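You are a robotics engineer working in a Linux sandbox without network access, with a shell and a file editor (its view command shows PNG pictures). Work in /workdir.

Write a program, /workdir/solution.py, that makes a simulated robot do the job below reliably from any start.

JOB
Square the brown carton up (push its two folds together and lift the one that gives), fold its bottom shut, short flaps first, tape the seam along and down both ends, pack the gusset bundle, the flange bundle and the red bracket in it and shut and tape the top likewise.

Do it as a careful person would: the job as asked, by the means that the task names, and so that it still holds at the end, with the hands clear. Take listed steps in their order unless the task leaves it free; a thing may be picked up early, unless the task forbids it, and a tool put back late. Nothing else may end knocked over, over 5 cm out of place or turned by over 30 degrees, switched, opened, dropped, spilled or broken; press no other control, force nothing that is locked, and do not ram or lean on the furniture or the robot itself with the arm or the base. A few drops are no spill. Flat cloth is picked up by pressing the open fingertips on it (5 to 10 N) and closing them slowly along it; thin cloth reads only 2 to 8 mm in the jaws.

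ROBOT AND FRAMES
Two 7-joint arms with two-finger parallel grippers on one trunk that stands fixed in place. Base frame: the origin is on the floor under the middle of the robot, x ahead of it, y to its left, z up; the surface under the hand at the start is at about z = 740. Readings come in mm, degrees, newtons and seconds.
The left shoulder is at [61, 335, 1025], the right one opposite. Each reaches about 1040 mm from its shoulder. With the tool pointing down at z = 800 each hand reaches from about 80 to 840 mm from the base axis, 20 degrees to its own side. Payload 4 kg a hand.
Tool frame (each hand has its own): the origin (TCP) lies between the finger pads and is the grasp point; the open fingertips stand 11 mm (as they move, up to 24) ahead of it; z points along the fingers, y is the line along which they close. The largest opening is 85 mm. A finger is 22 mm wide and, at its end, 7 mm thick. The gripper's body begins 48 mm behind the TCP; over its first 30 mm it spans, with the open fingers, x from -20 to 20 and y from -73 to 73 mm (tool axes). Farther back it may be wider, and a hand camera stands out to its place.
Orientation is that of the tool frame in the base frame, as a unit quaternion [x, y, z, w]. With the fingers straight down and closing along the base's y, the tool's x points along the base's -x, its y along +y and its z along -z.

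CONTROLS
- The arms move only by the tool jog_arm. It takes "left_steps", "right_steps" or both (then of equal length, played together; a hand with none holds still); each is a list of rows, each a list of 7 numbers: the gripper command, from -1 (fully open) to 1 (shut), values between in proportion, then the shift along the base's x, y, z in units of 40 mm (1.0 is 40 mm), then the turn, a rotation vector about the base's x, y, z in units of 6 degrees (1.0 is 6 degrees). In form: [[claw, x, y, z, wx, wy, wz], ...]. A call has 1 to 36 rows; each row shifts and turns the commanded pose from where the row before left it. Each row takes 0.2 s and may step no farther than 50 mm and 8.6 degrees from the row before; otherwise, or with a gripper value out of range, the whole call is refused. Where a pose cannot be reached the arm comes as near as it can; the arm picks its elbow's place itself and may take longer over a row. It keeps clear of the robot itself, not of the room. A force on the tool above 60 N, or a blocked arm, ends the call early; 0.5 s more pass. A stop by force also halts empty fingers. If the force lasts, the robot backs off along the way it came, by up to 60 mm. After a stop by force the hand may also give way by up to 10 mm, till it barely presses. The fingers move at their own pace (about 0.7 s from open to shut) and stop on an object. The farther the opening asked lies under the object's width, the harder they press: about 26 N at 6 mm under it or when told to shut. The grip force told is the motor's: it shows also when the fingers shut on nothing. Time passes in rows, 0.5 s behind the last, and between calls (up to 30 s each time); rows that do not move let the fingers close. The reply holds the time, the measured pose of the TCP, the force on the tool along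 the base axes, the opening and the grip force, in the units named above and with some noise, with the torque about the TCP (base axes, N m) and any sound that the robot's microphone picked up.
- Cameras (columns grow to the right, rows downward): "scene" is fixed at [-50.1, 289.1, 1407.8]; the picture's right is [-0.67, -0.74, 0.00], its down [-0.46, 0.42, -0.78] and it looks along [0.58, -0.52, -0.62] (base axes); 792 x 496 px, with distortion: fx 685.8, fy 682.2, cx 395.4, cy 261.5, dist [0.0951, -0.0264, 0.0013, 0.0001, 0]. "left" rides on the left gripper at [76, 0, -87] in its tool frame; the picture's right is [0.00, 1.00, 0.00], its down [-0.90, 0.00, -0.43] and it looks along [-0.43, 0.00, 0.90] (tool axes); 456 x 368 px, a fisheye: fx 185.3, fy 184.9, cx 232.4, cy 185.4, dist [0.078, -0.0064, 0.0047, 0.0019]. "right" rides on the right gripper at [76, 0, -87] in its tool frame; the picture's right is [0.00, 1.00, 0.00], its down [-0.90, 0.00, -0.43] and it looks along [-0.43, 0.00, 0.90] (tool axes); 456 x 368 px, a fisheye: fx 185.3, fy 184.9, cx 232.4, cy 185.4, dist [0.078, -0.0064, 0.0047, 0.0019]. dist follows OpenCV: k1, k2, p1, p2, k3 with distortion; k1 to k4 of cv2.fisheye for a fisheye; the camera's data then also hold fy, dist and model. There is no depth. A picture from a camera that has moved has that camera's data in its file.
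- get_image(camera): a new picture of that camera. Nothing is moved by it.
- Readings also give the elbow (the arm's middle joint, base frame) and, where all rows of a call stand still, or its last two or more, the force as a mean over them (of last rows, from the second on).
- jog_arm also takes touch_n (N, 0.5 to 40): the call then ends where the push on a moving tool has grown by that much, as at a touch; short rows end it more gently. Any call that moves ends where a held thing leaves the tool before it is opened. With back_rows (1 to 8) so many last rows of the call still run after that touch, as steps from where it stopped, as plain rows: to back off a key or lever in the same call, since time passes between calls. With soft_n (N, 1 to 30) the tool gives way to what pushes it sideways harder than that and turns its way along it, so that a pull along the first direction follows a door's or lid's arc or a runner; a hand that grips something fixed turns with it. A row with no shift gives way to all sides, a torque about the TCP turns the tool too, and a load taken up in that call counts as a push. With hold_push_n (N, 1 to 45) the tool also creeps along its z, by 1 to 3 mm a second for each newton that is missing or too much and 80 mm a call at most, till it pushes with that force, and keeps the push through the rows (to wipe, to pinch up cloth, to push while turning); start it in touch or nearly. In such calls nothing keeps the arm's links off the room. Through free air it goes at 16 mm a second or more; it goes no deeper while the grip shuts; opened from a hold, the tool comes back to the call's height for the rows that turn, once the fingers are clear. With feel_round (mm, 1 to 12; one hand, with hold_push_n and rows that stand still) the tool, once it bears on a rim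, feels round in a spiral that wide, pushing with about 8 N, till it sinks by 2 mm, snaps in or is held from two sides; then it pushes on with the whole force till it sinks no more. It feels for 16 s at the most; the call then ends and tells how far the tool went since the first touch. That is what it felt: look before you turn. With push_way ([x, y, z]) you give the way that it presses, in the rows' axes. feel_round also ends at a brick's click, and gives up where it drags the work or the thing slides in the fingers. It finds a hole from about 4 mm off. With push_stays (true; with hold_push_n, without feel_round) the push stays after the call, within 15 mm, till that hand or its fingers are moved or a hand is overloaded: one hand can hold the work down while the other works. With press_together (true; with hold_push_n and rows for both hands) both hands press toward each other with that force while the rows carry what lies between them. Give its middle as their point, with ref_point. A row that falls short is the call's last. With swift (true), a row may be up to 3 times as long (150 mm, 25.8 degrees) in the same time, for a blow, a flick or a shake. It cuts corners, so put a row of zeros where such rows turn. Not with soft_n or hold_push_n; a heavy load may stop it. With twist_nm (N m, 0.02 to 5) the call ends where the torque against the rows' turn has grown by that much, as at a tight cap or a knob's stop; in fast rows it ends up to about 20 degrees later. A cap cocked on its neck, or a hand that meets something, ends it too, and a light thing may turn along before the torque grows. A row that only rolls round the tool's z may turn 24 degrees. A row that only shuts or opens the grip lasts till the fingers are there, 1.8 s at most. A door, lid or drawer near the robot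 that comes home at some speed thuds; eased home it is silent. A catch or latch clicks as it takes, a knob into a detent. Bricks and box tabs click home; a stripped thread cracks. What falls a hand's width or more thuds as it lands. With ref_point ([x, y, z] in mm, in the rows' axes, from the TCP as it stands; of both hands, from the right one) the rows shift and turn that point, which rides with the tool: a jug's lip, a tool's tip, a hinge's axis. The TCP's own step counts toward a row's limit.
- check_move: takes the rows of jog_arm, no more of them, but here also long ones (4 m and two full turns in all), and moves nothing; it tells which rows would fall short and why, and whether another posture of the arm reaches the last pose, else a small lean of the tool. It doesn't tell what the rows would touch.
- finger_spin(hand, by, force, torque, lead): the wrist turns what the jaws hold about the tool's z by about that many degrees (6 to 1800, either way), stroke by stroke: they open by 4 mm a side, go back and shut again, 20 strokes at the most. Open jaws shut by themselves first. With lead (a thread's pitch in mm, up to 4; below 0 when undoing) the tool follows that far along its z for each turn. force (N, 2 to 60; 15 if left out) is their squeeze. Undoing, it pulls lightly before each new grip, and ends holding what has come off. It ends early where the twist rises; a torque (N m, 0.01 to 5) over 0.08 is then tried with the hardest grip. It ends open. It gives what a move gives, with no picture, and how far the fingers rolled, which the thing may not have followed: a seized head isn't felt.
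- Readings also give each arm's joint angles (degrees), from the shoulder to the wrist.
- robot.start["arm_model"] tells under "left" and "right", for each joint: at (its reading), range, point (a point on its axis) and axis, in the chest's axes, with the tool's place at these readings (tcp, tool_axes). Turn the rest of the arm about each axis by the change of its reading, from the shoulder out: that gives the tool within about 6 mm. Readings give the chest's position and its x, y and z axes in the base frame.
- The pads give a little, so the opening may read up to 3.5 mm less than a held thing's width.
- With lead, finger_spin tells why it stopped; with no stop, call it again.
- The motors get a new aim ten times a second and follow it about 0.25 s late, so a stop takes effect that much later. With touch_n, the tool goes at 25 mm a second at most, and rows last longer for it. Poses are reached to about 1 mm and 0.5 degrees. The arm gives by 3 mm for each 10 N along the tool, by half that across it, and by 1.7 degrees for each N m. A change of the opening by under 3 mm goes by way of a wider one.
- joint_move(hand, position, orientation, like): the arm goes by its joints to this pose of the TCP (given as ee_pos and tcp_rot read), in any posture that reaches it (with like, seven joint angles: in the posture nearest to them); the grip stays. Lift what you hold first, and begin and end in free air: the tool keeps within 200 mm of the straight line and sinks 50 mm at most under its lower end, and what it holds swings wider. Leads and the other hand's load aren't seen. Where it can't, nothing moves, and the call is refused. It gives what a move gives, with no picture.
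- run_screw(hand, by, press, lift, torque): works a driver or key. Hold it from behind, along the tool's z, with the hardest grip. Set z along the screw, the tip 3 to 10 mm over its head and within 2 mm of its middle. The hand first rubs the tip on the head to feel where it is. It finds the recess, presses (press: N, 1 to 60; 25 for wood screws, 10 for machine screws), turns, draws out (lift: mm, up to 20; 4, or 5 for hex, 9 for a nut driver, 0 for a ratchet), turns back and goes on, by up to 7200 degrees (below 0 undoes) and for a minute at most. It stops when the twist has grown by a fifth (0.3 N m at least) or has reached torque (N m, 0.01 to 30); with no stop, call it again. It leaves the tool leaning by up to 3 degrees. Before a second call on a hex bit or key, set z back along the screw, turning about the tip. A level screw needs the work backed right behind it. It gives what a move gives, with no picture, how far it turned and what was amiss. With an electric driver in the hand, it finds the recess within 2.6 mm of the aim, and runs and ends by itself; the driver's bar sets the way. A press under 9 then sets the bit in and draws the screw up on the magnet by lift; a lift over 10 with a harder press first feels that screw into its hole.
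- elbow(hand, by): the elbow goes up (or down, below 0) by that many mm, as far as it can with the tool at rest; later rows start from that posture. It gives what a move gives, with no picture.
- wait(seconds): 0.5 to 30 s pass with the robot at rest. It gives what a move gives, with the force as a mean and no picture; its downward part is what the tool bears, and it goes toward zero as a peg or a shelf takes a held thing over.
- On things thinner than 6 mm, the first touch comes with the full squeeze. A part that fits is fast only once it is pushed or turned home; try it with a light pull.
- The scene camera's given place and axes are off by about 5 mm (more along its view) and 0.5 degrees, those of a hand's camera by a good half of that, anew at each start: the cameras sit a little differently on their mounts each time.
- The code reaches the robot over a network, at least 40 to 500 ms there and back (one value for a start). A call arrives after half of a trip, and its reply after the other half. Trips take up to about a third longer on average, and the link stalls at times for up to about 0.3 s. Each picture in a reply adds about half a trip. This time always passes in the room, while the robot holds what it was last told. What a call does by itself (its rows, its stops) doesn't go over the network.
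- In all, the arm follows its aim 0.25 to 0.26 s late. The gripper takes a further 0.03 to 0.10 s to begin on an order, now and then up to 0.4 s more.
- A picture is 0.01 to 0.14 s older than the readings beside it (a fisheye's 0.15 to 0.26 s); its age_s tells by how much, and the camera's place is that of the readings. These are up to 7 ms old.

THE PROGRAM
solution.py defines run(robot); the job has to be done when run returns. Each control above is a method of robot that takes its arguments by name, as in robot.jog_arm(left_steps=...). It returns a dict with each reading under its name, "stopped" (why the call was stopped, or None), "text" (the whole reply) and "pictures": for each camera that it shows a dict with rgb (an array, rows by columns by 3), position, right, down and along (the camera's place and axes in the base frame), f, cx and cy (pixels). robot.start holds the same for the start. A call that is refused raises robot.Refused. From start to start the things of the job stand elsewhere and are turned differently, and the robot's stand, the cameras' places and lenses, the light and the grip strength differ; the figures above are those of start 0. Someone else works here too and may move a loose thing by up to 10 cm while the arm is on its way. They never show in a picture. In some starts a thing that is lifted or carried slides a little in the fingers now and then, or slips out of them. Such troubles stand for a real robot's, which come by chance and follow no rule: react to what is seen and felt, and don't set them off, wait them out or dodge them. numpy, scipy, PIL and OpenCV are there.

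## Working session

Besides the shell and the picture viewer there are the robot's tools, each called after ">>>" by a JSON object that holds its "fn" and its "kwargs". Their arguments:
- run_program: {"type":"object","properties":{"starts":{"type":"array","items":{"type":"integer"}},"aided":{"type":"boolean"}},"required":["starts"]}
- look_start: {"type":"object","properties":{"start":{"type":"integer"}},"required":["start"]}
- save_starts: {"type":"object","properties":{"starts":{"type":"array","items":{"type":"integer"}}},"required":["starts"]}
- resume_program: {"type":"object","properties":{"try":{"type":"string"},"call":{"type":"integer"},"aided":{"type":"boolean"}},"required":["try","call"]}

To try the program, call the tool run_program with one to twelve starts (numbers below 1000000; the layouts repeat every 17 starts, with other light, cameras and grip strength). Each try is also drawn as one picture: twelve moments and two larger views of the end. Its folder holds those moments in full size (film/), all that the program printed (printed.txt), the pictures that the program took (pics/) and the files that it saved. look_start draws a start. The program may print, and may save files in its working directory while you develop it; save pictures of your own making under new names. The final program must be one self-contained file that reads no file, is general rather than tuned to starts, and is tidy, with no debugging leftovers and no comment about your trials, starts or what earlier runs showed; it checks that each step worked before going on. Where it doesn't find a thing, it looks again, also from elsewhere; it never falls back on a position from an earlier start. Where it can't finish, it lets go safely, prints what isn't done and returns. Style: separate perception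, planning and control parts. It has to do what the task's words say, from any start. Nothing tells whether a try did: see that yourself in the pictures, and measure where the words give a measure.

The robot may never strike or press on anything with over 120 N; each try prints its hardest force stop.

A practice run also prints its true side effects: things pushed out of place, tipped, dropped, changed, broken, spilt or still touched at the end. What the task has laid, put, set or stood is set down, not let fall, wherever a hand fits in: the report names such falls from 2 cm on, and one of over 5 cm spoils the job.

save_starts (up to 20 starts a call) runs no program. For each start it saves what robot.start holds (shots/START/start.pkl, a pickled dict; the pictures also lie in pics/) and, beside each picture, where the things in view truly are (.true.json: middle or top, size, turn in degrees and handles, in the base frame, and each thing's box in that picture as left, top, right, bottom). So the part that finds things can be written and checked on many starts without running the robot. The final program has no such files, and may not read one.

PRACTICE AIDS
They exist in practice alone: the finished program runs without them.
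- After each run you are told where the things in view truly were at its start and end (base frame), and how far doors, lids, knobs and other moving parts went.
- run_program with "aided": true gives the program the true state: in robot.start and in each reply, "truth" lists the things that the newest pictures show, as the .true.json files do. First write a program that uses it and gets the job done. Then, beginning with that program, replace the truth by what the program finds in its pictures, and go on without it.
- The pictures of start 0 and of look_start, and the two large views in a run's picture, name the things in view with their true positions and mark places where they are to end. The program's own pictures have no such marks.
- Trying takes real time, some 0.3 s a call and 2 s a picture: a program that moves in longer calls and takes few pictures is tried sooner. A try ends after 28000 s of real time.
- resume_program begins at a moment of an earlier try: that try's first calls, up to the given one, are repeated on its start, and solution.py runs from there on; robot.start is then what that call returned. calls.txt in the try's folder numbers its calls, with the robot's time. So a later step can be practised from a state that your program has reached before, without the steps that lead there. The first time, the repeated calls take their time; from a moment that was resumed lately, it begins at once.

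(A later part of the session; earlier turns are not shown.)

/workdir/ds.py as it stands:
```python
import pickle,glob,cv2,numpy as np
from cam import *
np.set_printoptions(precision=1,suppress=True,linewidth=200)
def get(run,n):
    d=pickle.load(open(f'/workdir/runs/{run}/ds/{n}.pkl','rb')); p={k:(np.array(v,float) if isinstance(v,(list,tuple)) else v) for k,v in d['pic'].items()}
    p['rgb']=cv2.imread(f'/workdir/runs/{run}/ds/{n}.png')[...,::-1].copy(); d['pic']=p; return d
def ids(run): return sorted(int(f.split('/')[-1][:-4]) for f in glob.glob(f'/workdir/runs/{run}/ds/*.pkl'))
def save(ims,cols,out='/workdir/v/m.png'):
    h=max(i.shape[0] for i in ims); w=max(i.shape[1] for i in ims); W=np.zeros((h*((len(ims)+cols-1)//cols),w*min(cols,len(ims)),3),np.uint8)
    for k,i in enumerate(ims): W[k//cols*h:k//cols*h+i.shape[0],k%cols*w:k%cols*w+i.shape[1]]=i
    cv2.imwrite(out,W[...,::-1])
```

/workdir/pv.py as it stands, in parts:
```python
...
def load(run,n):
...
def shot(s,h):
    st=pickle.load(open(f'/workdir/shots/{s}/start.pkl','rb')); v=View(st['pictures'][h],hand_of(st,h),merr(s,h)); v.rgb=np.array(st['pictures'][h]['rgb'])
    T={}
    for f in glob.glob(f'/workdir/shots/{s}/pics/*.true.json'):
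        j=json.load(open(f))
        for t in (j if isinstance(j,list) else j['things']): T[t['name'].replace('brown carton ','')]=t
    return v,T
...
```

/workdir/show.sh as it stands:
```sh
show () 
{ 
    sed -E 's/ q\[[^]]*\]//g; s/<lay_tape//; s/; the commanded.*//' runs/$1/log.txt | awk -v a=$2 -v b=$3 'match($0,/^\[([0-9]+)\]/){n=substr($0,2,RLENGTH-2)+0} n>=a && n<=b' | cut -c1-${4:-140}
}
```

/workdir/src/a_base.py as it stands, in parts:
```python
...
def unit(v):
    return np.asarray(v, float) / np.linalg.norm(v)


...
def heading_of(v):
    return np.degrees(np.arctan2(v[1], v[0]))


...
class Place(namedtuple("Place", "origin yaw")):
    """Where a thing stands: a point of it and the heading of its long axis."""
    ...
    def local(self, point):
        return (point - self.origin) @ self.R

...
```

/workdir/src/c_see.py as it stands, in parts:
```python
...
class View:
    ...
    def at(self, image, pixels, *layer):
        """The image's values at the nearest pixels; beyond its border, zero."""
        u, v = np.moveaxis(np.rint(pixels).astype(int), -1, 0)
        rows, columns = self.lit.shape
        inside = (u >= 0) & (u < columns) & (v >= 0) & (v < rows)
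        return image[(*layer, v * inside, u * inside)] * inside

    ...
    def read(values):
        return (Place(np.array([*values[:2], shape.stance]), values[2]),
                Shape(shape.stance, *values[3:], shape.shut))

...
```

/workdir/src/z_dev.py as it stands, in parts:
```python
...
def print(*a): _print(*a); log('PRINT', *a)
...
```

```bash
cd /workdir; . show.sh; for s in 53 54; do echo "## $s"; awk '/tape the top from/{f=1} f' runs/060_start$s/log.txt | grep -E "press|@.*tape" | sed -E 's/ q\[[^]]*\]//g; s/<lay_tape//' | cut -c1-100 | awk 'NR<=12 || NR>20'; done; grep -h "@.* tape" runs/060_start5[3-9]/log.txt | head -28
```

```text
## 53
[318] press 843s | r [537 -131 978] F[5.5 3.8 -5. ] g22/37 !! heard: rip
[319] press 845s | r [537 -132 984] F[4.7 3.1 -5.3] g22/37 
[320] press 846s | r [537 -132 987] F[4.9 3.2 -3.9] g22/37 
[321] press 848s | r [536 -132 991] F[4.3 3.1 -4.3] g22/38 !! heard: snap, rip
[322] press 850s | r [537 -132 995] F[4.1 3.2 -5. ] g22/37 
[323] press 852s | r [537 -132 999] F[4.5 3.1 -4.9] g22/37 !! heard: rip
[324] press 854s | r [536 -132 1004] F[4.6 3.6 -4. ] g22/37 
[325] press 855s | r [536 -132 1008] F[4.4 4. -4.5] g22/37 
[326] press 857s | r [536 -132 1013] F[4. 4. -5.] g22/37 
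[327] press 859s | r [536 -132 1032] F[3.6 4.4 -5.3] g22/37 !! heard: rip
[328] press 861s | r [533 -134 1042] F[2. 2.1 1.7] g22/38 !! heard: rip
[329] press 863s | r [526 -139 1048] F[0.2 1.2 2.3] g22/37 
[348] press 914s | r [194 -405 923] F[-4.7 -3.3 -4.4] g22/37 !! heard: rip
[349] press 916s | r [194 -405 908] F[-4.7 -2.4 -3.9] g22/37 
[350] press 918s | r [194 -405 901] F[-5.9 -3.9 -3.8] g22/37 
[351] press 919s | r [195 -405 898] F[-5. -3.3 -3.7] g22/37 !! heard: rip
[352] press 921s | r [194 -405 894] F[-4.9 -4.2 -3. ] g22/37 
[353] press 923s | r [194 -405 890] F[-4.7 -1.7 -4.4] g22/37 !! heard: snap, rip
[354] press 925s | r [194 -405 886] F[-4.8 -4. -3.1] g22/37 
[355] press 927s | r [194 -405 882] F[-4.8 -3.4 -3.8] g22/37 
[356] press 928s | r [195 -405 876] F[-3.8 -3.4 -2.7] g22/36 !! heard: rip
[357] press 933s | r [231 -375 934] F[-1.9 -1.4 -4.7] g22/37 
[358] press 935s | r [232 -375 934] F[-3.3 -2.4 -2.6] g22/37 
[359] press 938s | r [240 -368 942] F[-2.6 -2.3 -2.9] g22/37 
[360] press 939s | r [240 -368 942] F[-3.8 -3.2 -3.9] g22/37 
[361] press 942s | r [249 -362 950] F[-2.4 -1.7 -3.3] g22/37 !! heard: snap
[362] press 944s | r [249 -360 950] F[-3.5 -3.9 -3.4] g22/37 
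   @381 tape [25 20 16 13 12 18 12  4  3  3  6  0  0  0  0  0  0]
   @389 tape [10 31 31 32 33 34 34 33 32 31 30 23 23 23 27 26 25]
## 54
[318] press 852s | r [536 -130 977] F[4. 3.5 -5.4] g22/22 !! heard: rip
[319] press 854s | r [535 -130 983] F[3.6 2.9 -4. ] g22/22 !! heard: rip
[320] press 856s | r [535 -130 987] F[4.4 3.1 -3.5] g22/22 
[321] press 857s | r [535 -131 991] F[5.1 3.4 -3.4] g22/23 !! heard: snap, rip
[322] press 859s | r [535 -131 995] F[4.6 3.4 -4.1] g22/22 
[323] press 861s | r [535 -131 999] F[2.9 4.1 -3. ] g22/22 !! heard: rip
[324] press 863s | r [535 -131 1003] F[4.1 2.9 -4. ] g22/22 
[325] press 864s | r [535 -131 1007] F[5.7 3.8 -4.4] g22/23 
[326] press 866s | r [535 -131 1014] F[4.9 3.5 -4.6] g22/23 
[327] press 868s | r [535 -132 1031] F[4.1 4.5 -4.2] g22/23 !! heard: rip
[328] press 870s | r [532 -132 1041] F[3.9 3. 1.2] g22/22 !! heard: rip
[329] press 872s | r [524 -138 1048] F[2. 1.2 4. ] g22/23 
[346] press 920s | r [195 -408 908] F[-4.3 -4.2 -4.6] g22/23 !! heard: rip
[347] press 922s | r [195 -408 902] F[-4.7 -3.8 -3.5] g22/22 
[348] press 924s | r [195 -408 898] F[-4.7 -3.1 -3.6] g22/22 !! heard: rip
[349] press 926s | r [194 -408 894] F[-3.3 -4.2 -3.2] g22/22 
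[350] press 927s | r [195 -408 890] F[-3.3 -3.3 -3.4] g22/22 !! heard: snap, rip
[351] press 929s | r [195 -408 886] F[-5. -3.9 -2.3] g22/22 
[352] press 931s | r [195 -408 882] F[-4.4 -4. -3. ] g22/22 
[353] press 933s | r [195 -407 878] F[-3.4 -3.7 -3. ] g22/22 !! heard: rip
[354] press 938s | r [232 -376 935] F[-3. -1.4 -3.5] g22/22 
[355] press 939s | r [233 -376 935] F[-2.9 -2.3 -3.6] g22/22 
[356] press 942s | r [242 -370 943] F[-2.1 -2.9 -3. ] g22/23 
[357] press 943s | r [242 -369 943] F[-3.3 -3.7 -2.7] g22/22 
[358] press 946s | r [250 -363 950] F[-3.2 -2.1 -3.2] g22/22 !! heard: snap
   @377 tape [26 22 19 16 16 22 11  6  5  6  9  0  0  0  0  0  0]
   @385 tape [14 16 31 31 32 33 33 32 31 31 30 21 20 20 28 28 27]
   @149 tape [27 23 18 13 10 17 20  4  5  7 11  0  0  0  0  0  0]
   @157 tape [11 31 31 31 32 33 33 32 31 31 30 24 22 22 29 27 26]
   @381 tape [25 20 16 13 12 18 12  4  3  3  6  0  0  0  0  0  0]
   @389 tape [10 31 31 32 33 34 34 33 32 31 30 23 23 23 27 26 25]
   @149 tape [27 24 21 15 13 21 18  5  6  8 11  0  0  0  0  0  0]
   @157 tape [14 19 32 31 32 33 33 32 31 31 29 17 16 18 30 28 28]
   @377 tape [26 22 19 16 16 22 11  6  5  6  9  0  0  0  0  0  0]
   @385 tape [14 16 31 31 32 33 33 32 31 31 30 21 20 20 28 28 27]
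   @139 tape [25 21 15 10  8 18 16  6  6  8 16  0  0  0  0  0  0]
   @147 tape [17 31 31 32 33 33 33 33 32 31 31 21 20 19 27 25 24]
   @356 tape [23 17 13 10 10 15  8  5  5  6  9  0  0  0  0  0  0]
   @364 tape [18 32 32 32 33 34 34 33 31 31 31 20 19 20 25 24 23]
   @205 tape [24 19 12  7  7 17 10  5  6  6 11  0  0  0  0  0  0]
   @213 tape [17 32 33 33 33 34 34 33 32 31 31 20 20 20 27 22 21]
   @422 tape [23 18 14 10 10 17  7  5  4  5  6  0  0  0  0  0  0]
   @430 tape [15 32 32 33 34 34 34 33 31 31 30 22 20 20 25 23 23]
   @148 tape [25 22 18 13 11 17 17  5  5  6 10  0  0  0  0  0  0]
   @156 tape [13 18 32 32 32 33 33 32 31 31 30 22 20 20 30 28 28]
   @365 tape [23 19 15 12 11 19 11  5  5  5  7  0  0  0  0  0  0]
   @373 tape [13 16 32 32 32 33 34 32 31 31 29 21 21 20 29 28 26]
   @152 tape [26 22 15  9  6 12 17  6  6  9 11  0  0  0  0  0  0]
   @160 tape [13 19 31 32 32 33 34 32 32 31 30 22 21 20 31 30 30]
   @366 tape [23 18 13  8  9 14 11  6  5  6  8  0  0  0  0  0  0]
   @374 tape [13 16 32 32 33 33 34 32 31 31 30 23 22 22 29 28 27]
   @148 tape [26 22 17 10  7 17 16  5  5  6  8  0  0  0  0  0  0]
   @156 tape [10 32 32 32 32 33 33 32 32 31 30 20 19 19 27 25 24]
   @362 tape [24 19 14 11 11 17  9  5  4  5  6  0  0  0  0  0  0]
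   @370 tape [10 32 33 33 33 34 34 33 32 31 30 20 20 20 25 24 24]
```

```bash
cd /workdir; grep -E "g0/.*held thing|thud" runs/05[3-9]*/log.txt runs/06*/log.txt | sed -E 's/ q\[[^]]*\]//g; s/runs.//; s/log.txt//' | cut -c1-170; cat > /tmp/a.py <<'E'
exec(open('/workdir/pv.py').read())
ims=[]
for run,n in (('060_start52',8),('060_start62',7),('060_start51',145),('060_start51',159)):
    v=load(run,n); ims.append(cv2.resize(v.rgb,None,fx=2,fy=2,interpolation=cv2.INTER_CUBIC))
cv2.imwrite('/workdir/v/m.png',np.vstack([np.hstack(ims[:2]),np.hstack(ims[2:])])[...,::-1])
print(v.T['red tape gun'])
for s in range(17):
    v,T=shot(s,'left'); t=T['green goods tray']
    if s==0: print(t)
    b=T.get('brown carton'); 
    if b: c=Place(np.array(b['centre'],float),b['yaw'])
    else:
        a=np.array(T['back wall']['centre'],float); l=np.array(T['left wall']['centre'],float); d=unit((a-l)*[1,1,0]); c=Place(a-150*d,heading_of(d))
    tp=Place(np.array(t['centre'],float),t['yaw']); hx,hy=np.array(t['size'][:2])/2
    P=np.array([c.local(tp.at(x*hx,y*hy)) for x in np.linspace(-1,1,61) for y in np.linspace(-1,1,121)])
    near=P[np.abs(P[:,1])<25]; near2=P[np.abs(P[:,1])<125]
    print(s,c.origin[:2],round(c.yaw),'gap mid',round(-near[:,0].max()-114) if len(near) else None,'gap any',round(-near2[:,0].max()-114))
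E
python3 /tmp/a.py
```

```text
054_start14/:[78] reach_carton<slide_to joint_move 237s | l [448 -45 1075] F[-0.3 0.7 0.2] g55/0 !! heard: thud
054_start14/:[95] reach_carton<slide_to joint_move 278s | l [384 -112 1075] F[-0.2 -0.2 0.8] g55/0 !! heard: thud
054_start14/:[174] put_gun_back<tape 444s | r [442 -306 1096] F[0.5 0.2 -0.5] g0/15 !! stopped in row 6 (right hand): the held thing left the tool; the commanded pose is 
054_start14/:[175] put_gun_back<tape 446s | r [484 -493 1037] F[0.5 0.5 0.1] g0/15 !! heard: thud
055_start0/:[87] take_gun<tape 272s | r [534 -694 985] F[0.1 0. 0.9] g0/19 !! stopped in row 9 (right hand): the held thing left the tool; the commanded pose is now the m
055_start1/:[288] take_gun<tape 776s | r [441 -557 985] F[0.1 -0.1 0. ] g0/33 !! stopped in row 9 (right hand): the held thing left the tool; the commanded pose is now th
055_start1/:[338] press<lay_tape 888s | r [231 -329 1037] F[-0.6 -0.5 -0.3] g0/34 !! heard: snap, thud / stopped in row 16 (right hand): the held thing left the tool; the
055_start7/:[114] press<lay_tape 334s | r [258 -318 1119] F[0. -0.4 0.4] g0/25 !! heard: snap, thud / stopped in row 10 (right hand): the held thing left the tool; the co
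055_start7/:[115] put_gun_back<tape 338s | r [566 -526 1015] F[-0.2 0.3 0.7] g0/24 !! heard: thud, thud
055_start8/:[351] put_gun_back<tape 913s | r [347 -402 1035] F[-0.2 0. -0.6] g0/26 !! heard: snap / stopped in row 7 (right hand): the held thing left the tool; the comma
058_start42/:[376] take_gun<tape 979s | r [486 -624 985] F[-0.6 -0.2 -0.6] g0/24 !! stopped in row 8 (right hand): the held thing left the tool; the commanded pose is now
058_start42/:[423] bring_gun_to_seam<tape 1088s | r [459 -428 1144] F[0.4 0.9 0.7] g0/26 !! heard: thud / stopped in row 21 (right hand): the held thing left the tool; th
060_start51/:[139] put_gun_down<tape 439s | r [497 -658 1032] F[0.8 1.1 0.3] g0/28 !! heard: thud / stopped in row 15 (right hand): the held thing left the tool; the comm
060_start55/:[133] put_gun_down<tape 415s | r [459 -544 1008] F[-0.2 -0.4 0.1] g0/22 !! heard: thud / stopped in row 18 (right hand): the held thing left the tool; the co
060_start56/:[91] bring_gun_to_seam<tape 312s | r [443 -430 1149] F[0. -0.1 0.4] g0/33 !! heard: thud / stopped in row 18 (right hand): the held thing left the tool; the 
{'name': 'red tape gun', 'centre': [433.0, -361.0, 767.0], 'size': [307.0, 125.0, 58.0], 'yaw': 10.0, 'tilt': 176, 'foot_top_z': [727.0, 807.0], 'handles': [[338.0, -360.0, 761.0]]}
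{'name': 'green goods tray', 'centre': [588.0, 76.0, 745.0], 'size': [140.0, 300.0, 11.0], 'yaw': -97.0, 'tilt': 0, 'foot_top_z': [740.0, 751.0], 'box': [198, 87, 279, 218]}
0 [ 462. -197.] -69 gap mid None gap any 66
1 [ 365. -205.] -97 gap mid 26 gap any 12
2 [ 411. -141.] -89 gap mid 122 gap any 46
3 [ 408.1 -133.5] -112 gap mid 54 gap any 13
4 [ 424. -170.] -66 gap mid 177 gap any 96
5 [ 490.9 -169.9] -109 gap mid 204 gap any 31
6 [ 415.9 -199.6] -98 gap mid 30 gap any 29
7 [493. -79.] -66 gap mid None gap any 65
8 [ 500.8 -229.6] -95 gap mid 84 gap any 79
9 [ 434.3 -122.7] -110 gap mid 75 gap any 63
10 [458. -94.] -76 gap mid 50 gap any 18
11 [ 533. -166.] -83 gap mid 17 gap any 6
12 [ 366. -110.] -75 gap mid None gap any 46
13 [ 414. -178.] -90 gap mid 101 gap any 21
14 [ 488. -124.] -75 gap mid 148 gap any 127
15 [ 440. -180.] -90 gap mid 49 gap any 38
16 [ 396. -166.] -109 gap mid 182 gap any 171
```

View /workdir/v/m.png

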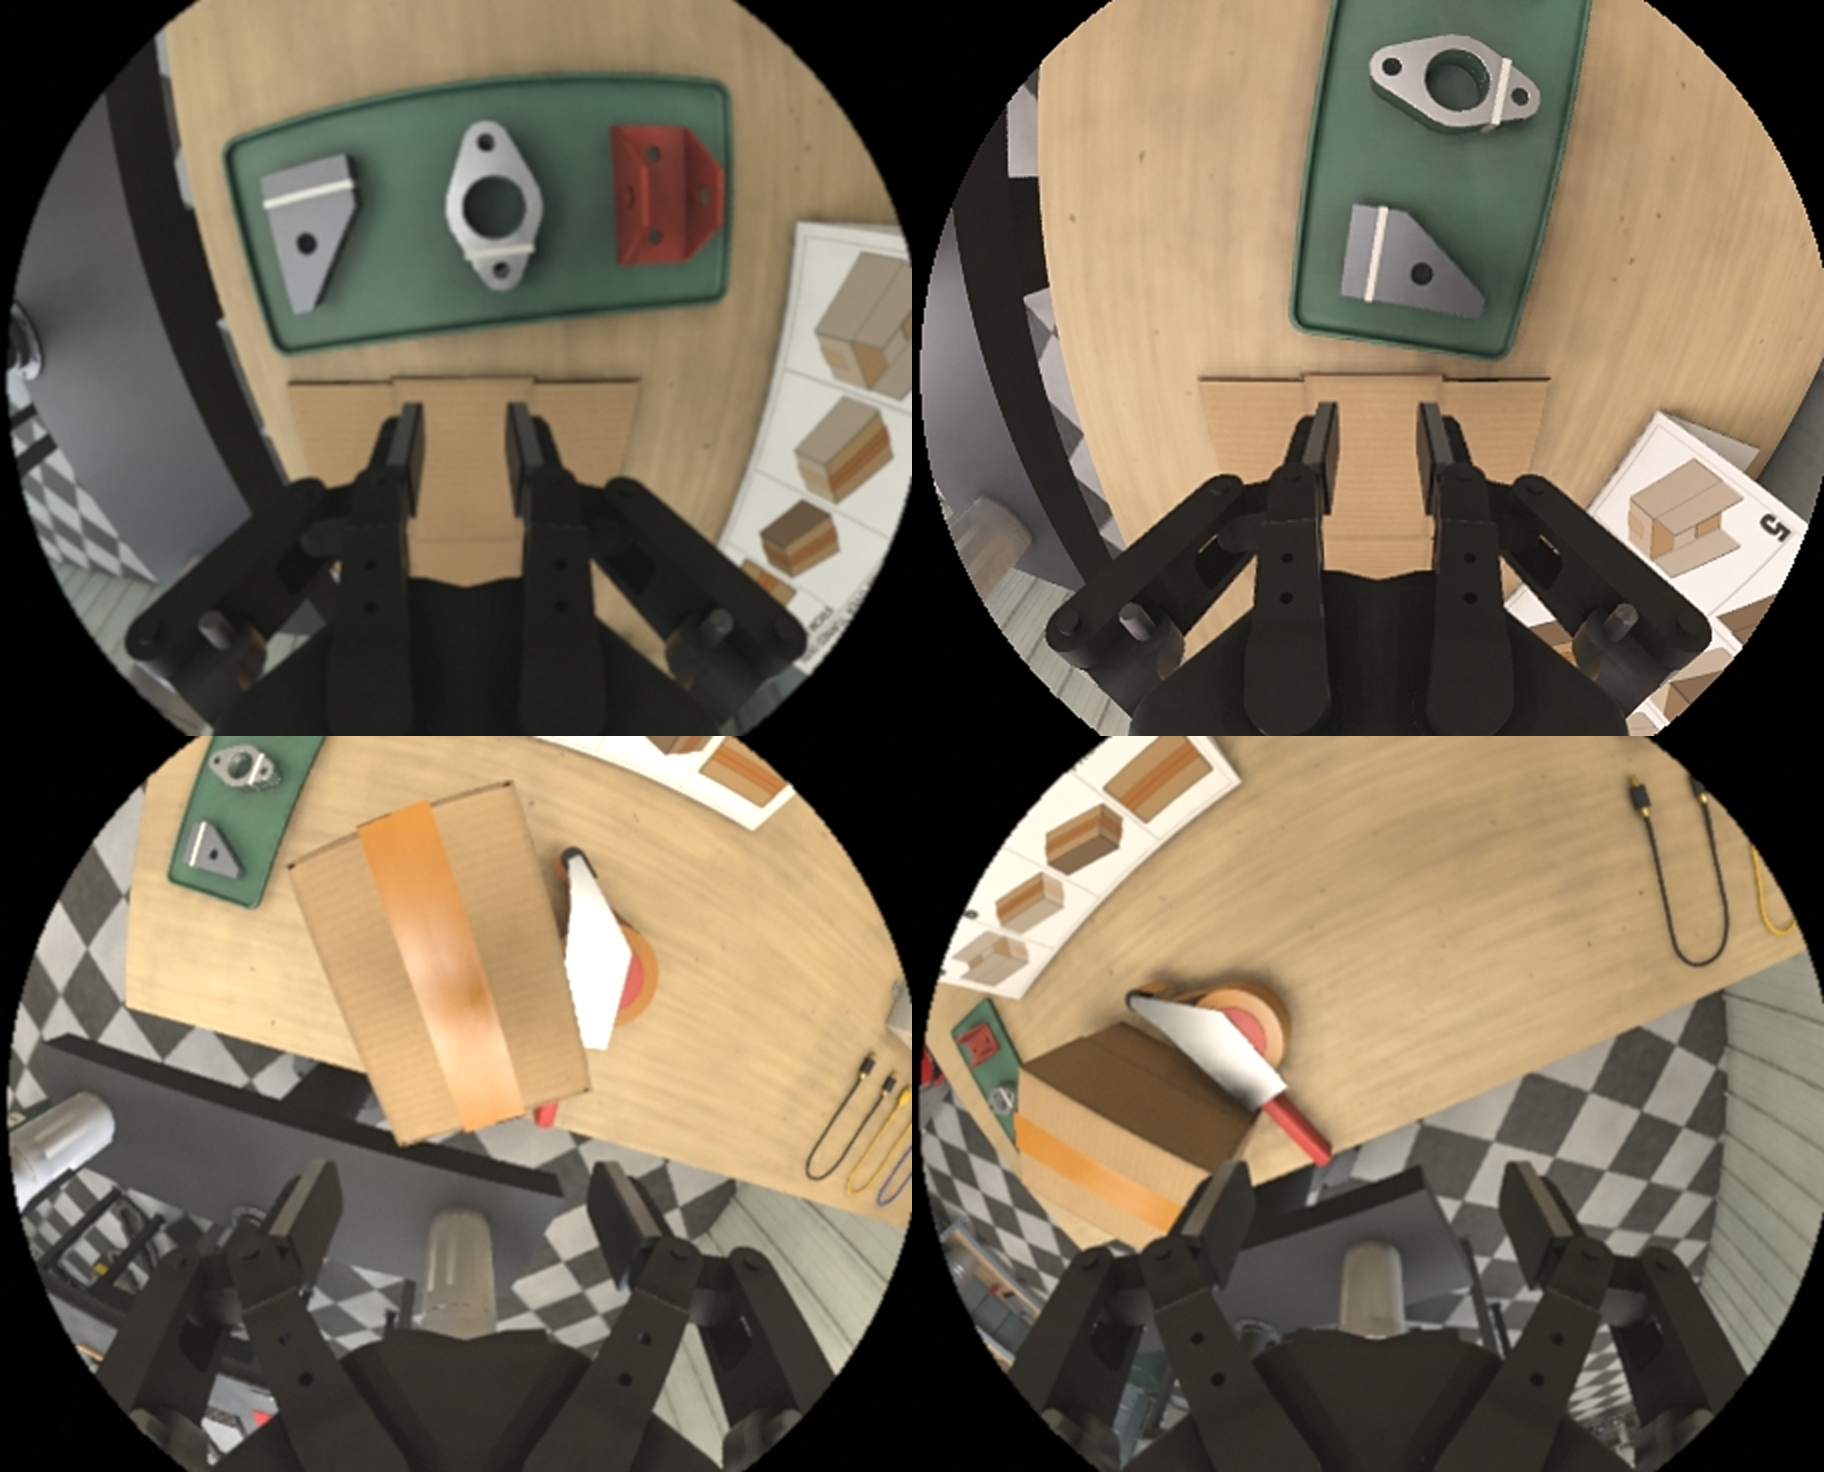

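```bash
cd /workdir; ls; wc -l src/*; cat build.sh; cat t.py
```

```text
__pycache__
build.sh
cam.py
crop.py
dev.py
ds.py
fake.py
fakeall.sh
kin.py
lay.py
lg.sh
lgs.sh
mont.py
off.py
pics
pv.py
runs
shots
show.sh
sm.sh
solution.py
src
st.py
start0
sub.py
sweep.py
t.py
tp.py
v
  119 src/a_base.py
   62 src/b_dims.py
  423 src/c_see.py
  133 src/d_arm.py
  238 src/e_paths.py
  217 src/f_control.py
  502 src/g_steps.py
  111 src/z_dev.py
 1805 total
#!/bin/bash
# build.sh [test file]: final program without an argument, else with the dev tail and the test
cd /workdir
cat src/[a-y]_*.py > solution.py
if [ -n "$1" ]; then cat src/z_dev.py "$1" >> solution.py; fi
python3 -m py_compile solution.py
def run(robot):
    s = int(os.getcwd().split('start')[-1]) if 'start' in os.getcwd() else 0
    if s in (51, 52, 53, 54):
        old = Taping.lay_tape; G = globals(); first, second = FIRST_TAIL, SECOND_TAIL
        def lay_tape(self):
            if self.shape.stance == UPRIGHT:
                G['FIRST_TAIL'] = [on_carton(-HALF_LENGTH, up, -90, 88, 5.8) for up in (-12, -6, -2, 2, 6, 10, 14, 18, 24)]
                G['SECOND_TAIL'] = [on_carton(HALF_LENGTH, up, 90, 20, 5.6) for up in (18, 14, 10, 6, 2, -2, -7)]
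            elif s in (53, 54):
                G['FIRST_TAIL'] = [on_carton(-HALF_LENGTH, up, -90, 88, 5.8) for up in (11, 24)]
            old(self)
        Taping.lay_tape = lay_tape
    drive(robot)
```

```bash
cd /workdir; cat src/a_base.py src/b_dims.py
```

```text
"""Erect a flat carton, tape its bottom, pack three goods in it, then shut and tape its top.

Parts: geometry helpers and dimensions, perception (pictures to poses), planning (poses to
hand paths and arm postures), control (paths to robot calls) and the steps of the job.
Lengths are in mm, angles in degrees, forces in N; poses are in the robot's base frame.
"""
from collections import namedtuple
from functools import cached_property, partial
from itertools import product

import cv2
import numpy as np
from scipy import ndimage, optimize
from scipy.spatial.transform import Rotation

# =============================================================================================
# Geometry
# =============================================================================================
X, Y, Z = np.eye(3)
HANDS = ("left", "right")
END = {"left": -1, "right": 1}      # the end of the carton's long axis that each hand serves

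Pose = namedtuple("Pose", "p R gap", defaults=[None])    # gap: opening asked for, None to keep


class Trouble(Exception):
    """A step of the job did not work."""


def sin(deg):
    return np.sin(np.radians(deg))


def cos(deg):
    return np.cos(np.radians(deg))


def unit(v):
    return np.asarray(v, float) / np.linalg.norm(v)


def heading(deg):
    return np.array([cos(deg), sin(deg), 0.0])


def heading_of(v):
    return np.degrees(np.arctan2(v[1], v[0]))


def nearest_turn(angle, to, period=360):
    """The angle, changed by whole periods to lie as near to `to` as it can."""
    return to + (angle - to + period / 2) % period - period / 2


def rot(axis, deg):
    x, y, z = axis
    k = np.array([[0, -z, y], [z, 0, -x], [-y, x, 0]])
    return np.eye(3) + sin(deg) * k + (1 - cos(deg)) * k @ k


def turn_between(r0, r1):
    """Rotation vector in degrees that takes the axes r0 to r1."""
    return Rotation.from_matrix(r1 @ r0.T).as_rotvec(degrees=True)


def axes(z, x):
    """Axes with this z, and their x as near to the given one as it can be."""
    z = unit(z)
    x = unit(x - z * (x @ z))
    return np.column_stack([x, np.cross(z, x), z])


def placed(point, R, local, gap=None):
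    """Hand pose that puts the tool-frame point `local` at `point`."""
    return Pose(point - R @ np.asarray(local, float), R, gap)


def shifted(pose, by):
    return pose._replace(p=pose.p + by)


def between(a, b, k):
    turn = Rotation.from_rotvec(k * turn_between(a.R, b.R), degrees=True).as_matrix()
    return Pose(a.p + k * (b.p - a.p), turn @ a.R, b.gap)


class Place(namedtuple("Place", "origin yaw")):
    """Where a thing stands: a point of it and the heading of its long axis."""

    @property
    def along(self):
        return heading(self.yaw)

    @property
    def across(self):
        return heading(self.yaw + 90)

    @property
    def R(self):
        return rot(Z, self.yaw)

    def at(self, along=0.0, across=0.0, up=0.0):
        return self.origin + self.R @ [along, across, up]

    def local(self, point):
        return (point - self.origin) @ self.R

    def moved(self, along=0.0, across=0.0, up=0.0):
        return Place(self.at(along, across, up), self.yaw)

    def agrees(self, other, mm, deg):
        return (np.linalg.norm(self.origin - other.origin) < mm
                and abs(nearest_turn(self.yaw - other.yaw, 0)) < deg)


def at_height(place, z):
    return Place(np.array([place.origin[0], place.origin[1], z]), place.yaw)


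# =============================================================================================
# Dimensions
# =============================================================================================
BENCH = 740.0
CLEAR_HEIGHT = 1075.0       # hands at this height pass over everything on the bench
CARRY_HEIGHT = 990.0        # a good held at this height passes over the upright carton
FINGER_HALF = 11.0          # half the width of a finger
FULL_GAP = 85.0

# The carton, between the middles of its boards. Its long axis points to the right hand's end.
# While it lies on a wall, its Place is on the bench under that wall's middle; once it stands,
# its Place is the middle of its body.
LENGTH, WIDTH, BOARD, FLAP, SLOT = 220.0, 150.0, 4.0, 76.0, 6.0
HALF_LENGTH, HALF_WIDTH = 114.0, 79.0               # to the outer faces
SHORT_HINGE, LONG_HINGE, TOP, FLOOR = 44.0, 48.0, 50.0, -42.0   # heights over the middle
# Its three stances, each named by the height of its Place.
LYING, INVERTED, UPRIGHT = BENCH, BENCH + LONG_HINGE + FLAP, BENCH + TOP

# shear: the angle between neighbouring walls; short, long: how far the flaps are folded in,
# those of the top once it is upright and before that those of the bottom; shut: they lie flat.
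Shape = namedtuple("Shape", "stance shear short long shut", defaults=[90.0, 0.0, 0.0, False])
FLAT = Shape(LYING, 2.0)
ON_ITS_SIDE = (Shape(LYING, 80), Shape(LYING, 50), Shape(LYING, 25), FLAT)
SQUARE_ENOUGH = 68.0
SHORT_REST, LONG_REST = 90.0, 53.0      # where flaps stay once their creases are set

# Where both arms reach well: to fold, pack and turn over, and to run the gun along the seam.
FOLDING_SPOT = Place(np.array([440.0, -195.0, 0.0]), -90.0)
TAPING_SPOT = Place(np.array([425.0, -222.0, 0.0]), -141.0)
TAPING_SWIVEL = 55.0        # with the right elbow out this far, the gun keeps clear of the arm
# Where the search for the gun and for the goods begins.
GUN_SIDE, GOODS_SIDE = np.array([470.0, -550.0, BENCH]), np.array([500.0, 130.0, BENCH])

# The tape gun in its own frame: x along the handle to the roller, z up while it lies.
GUN_HEIGHT = 29.0
ROLLER, ROLLER_RADIUS = np.array([141.5, -50.5, 0.0]), 12.0
GUN_TIP = np.array([152.0, -50.0, -GUN_HEIGHT])
HANDLE_Y = -17.5
GRIP_SLANT = 20.0           # the hand's lean from upright as it takes the handle

# grip_along, grip_up: where the fingertips take it; slot: its place along the carton.
Good = namedtuple("Good", "name colour grip_along grip_up slot symmetric")
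GOODS = (Good("gusset bundle", "grey", -25.0, 5.0, 56.0, False),
         Good("flange bundle", "grey", 0.0, 5.0, -52.0, True),
         Good("red bracket", "red", 0.0, 12.0, 2.0, True))
TRAY_TOP = BENCH + 5


def shut(stance):
    return Shape(stance, 90.0, 90.0, 90.0, True)


def gun_hold(slant, along, up):
    """A hold: the hand's pose in the gun's frame, its fingers either side of the handle."""
    R = axes([sin(slant), 0, -cos(slant)], np.array([cos(slant), 0, sin(slant)]))
    return Pose(np.array([along, HANDLE_Y, up]), R)


def slant_of(hold):
    return np.degrees(np.arctan2(hold.R[0, 2], -hold.R[2, 2]))
```

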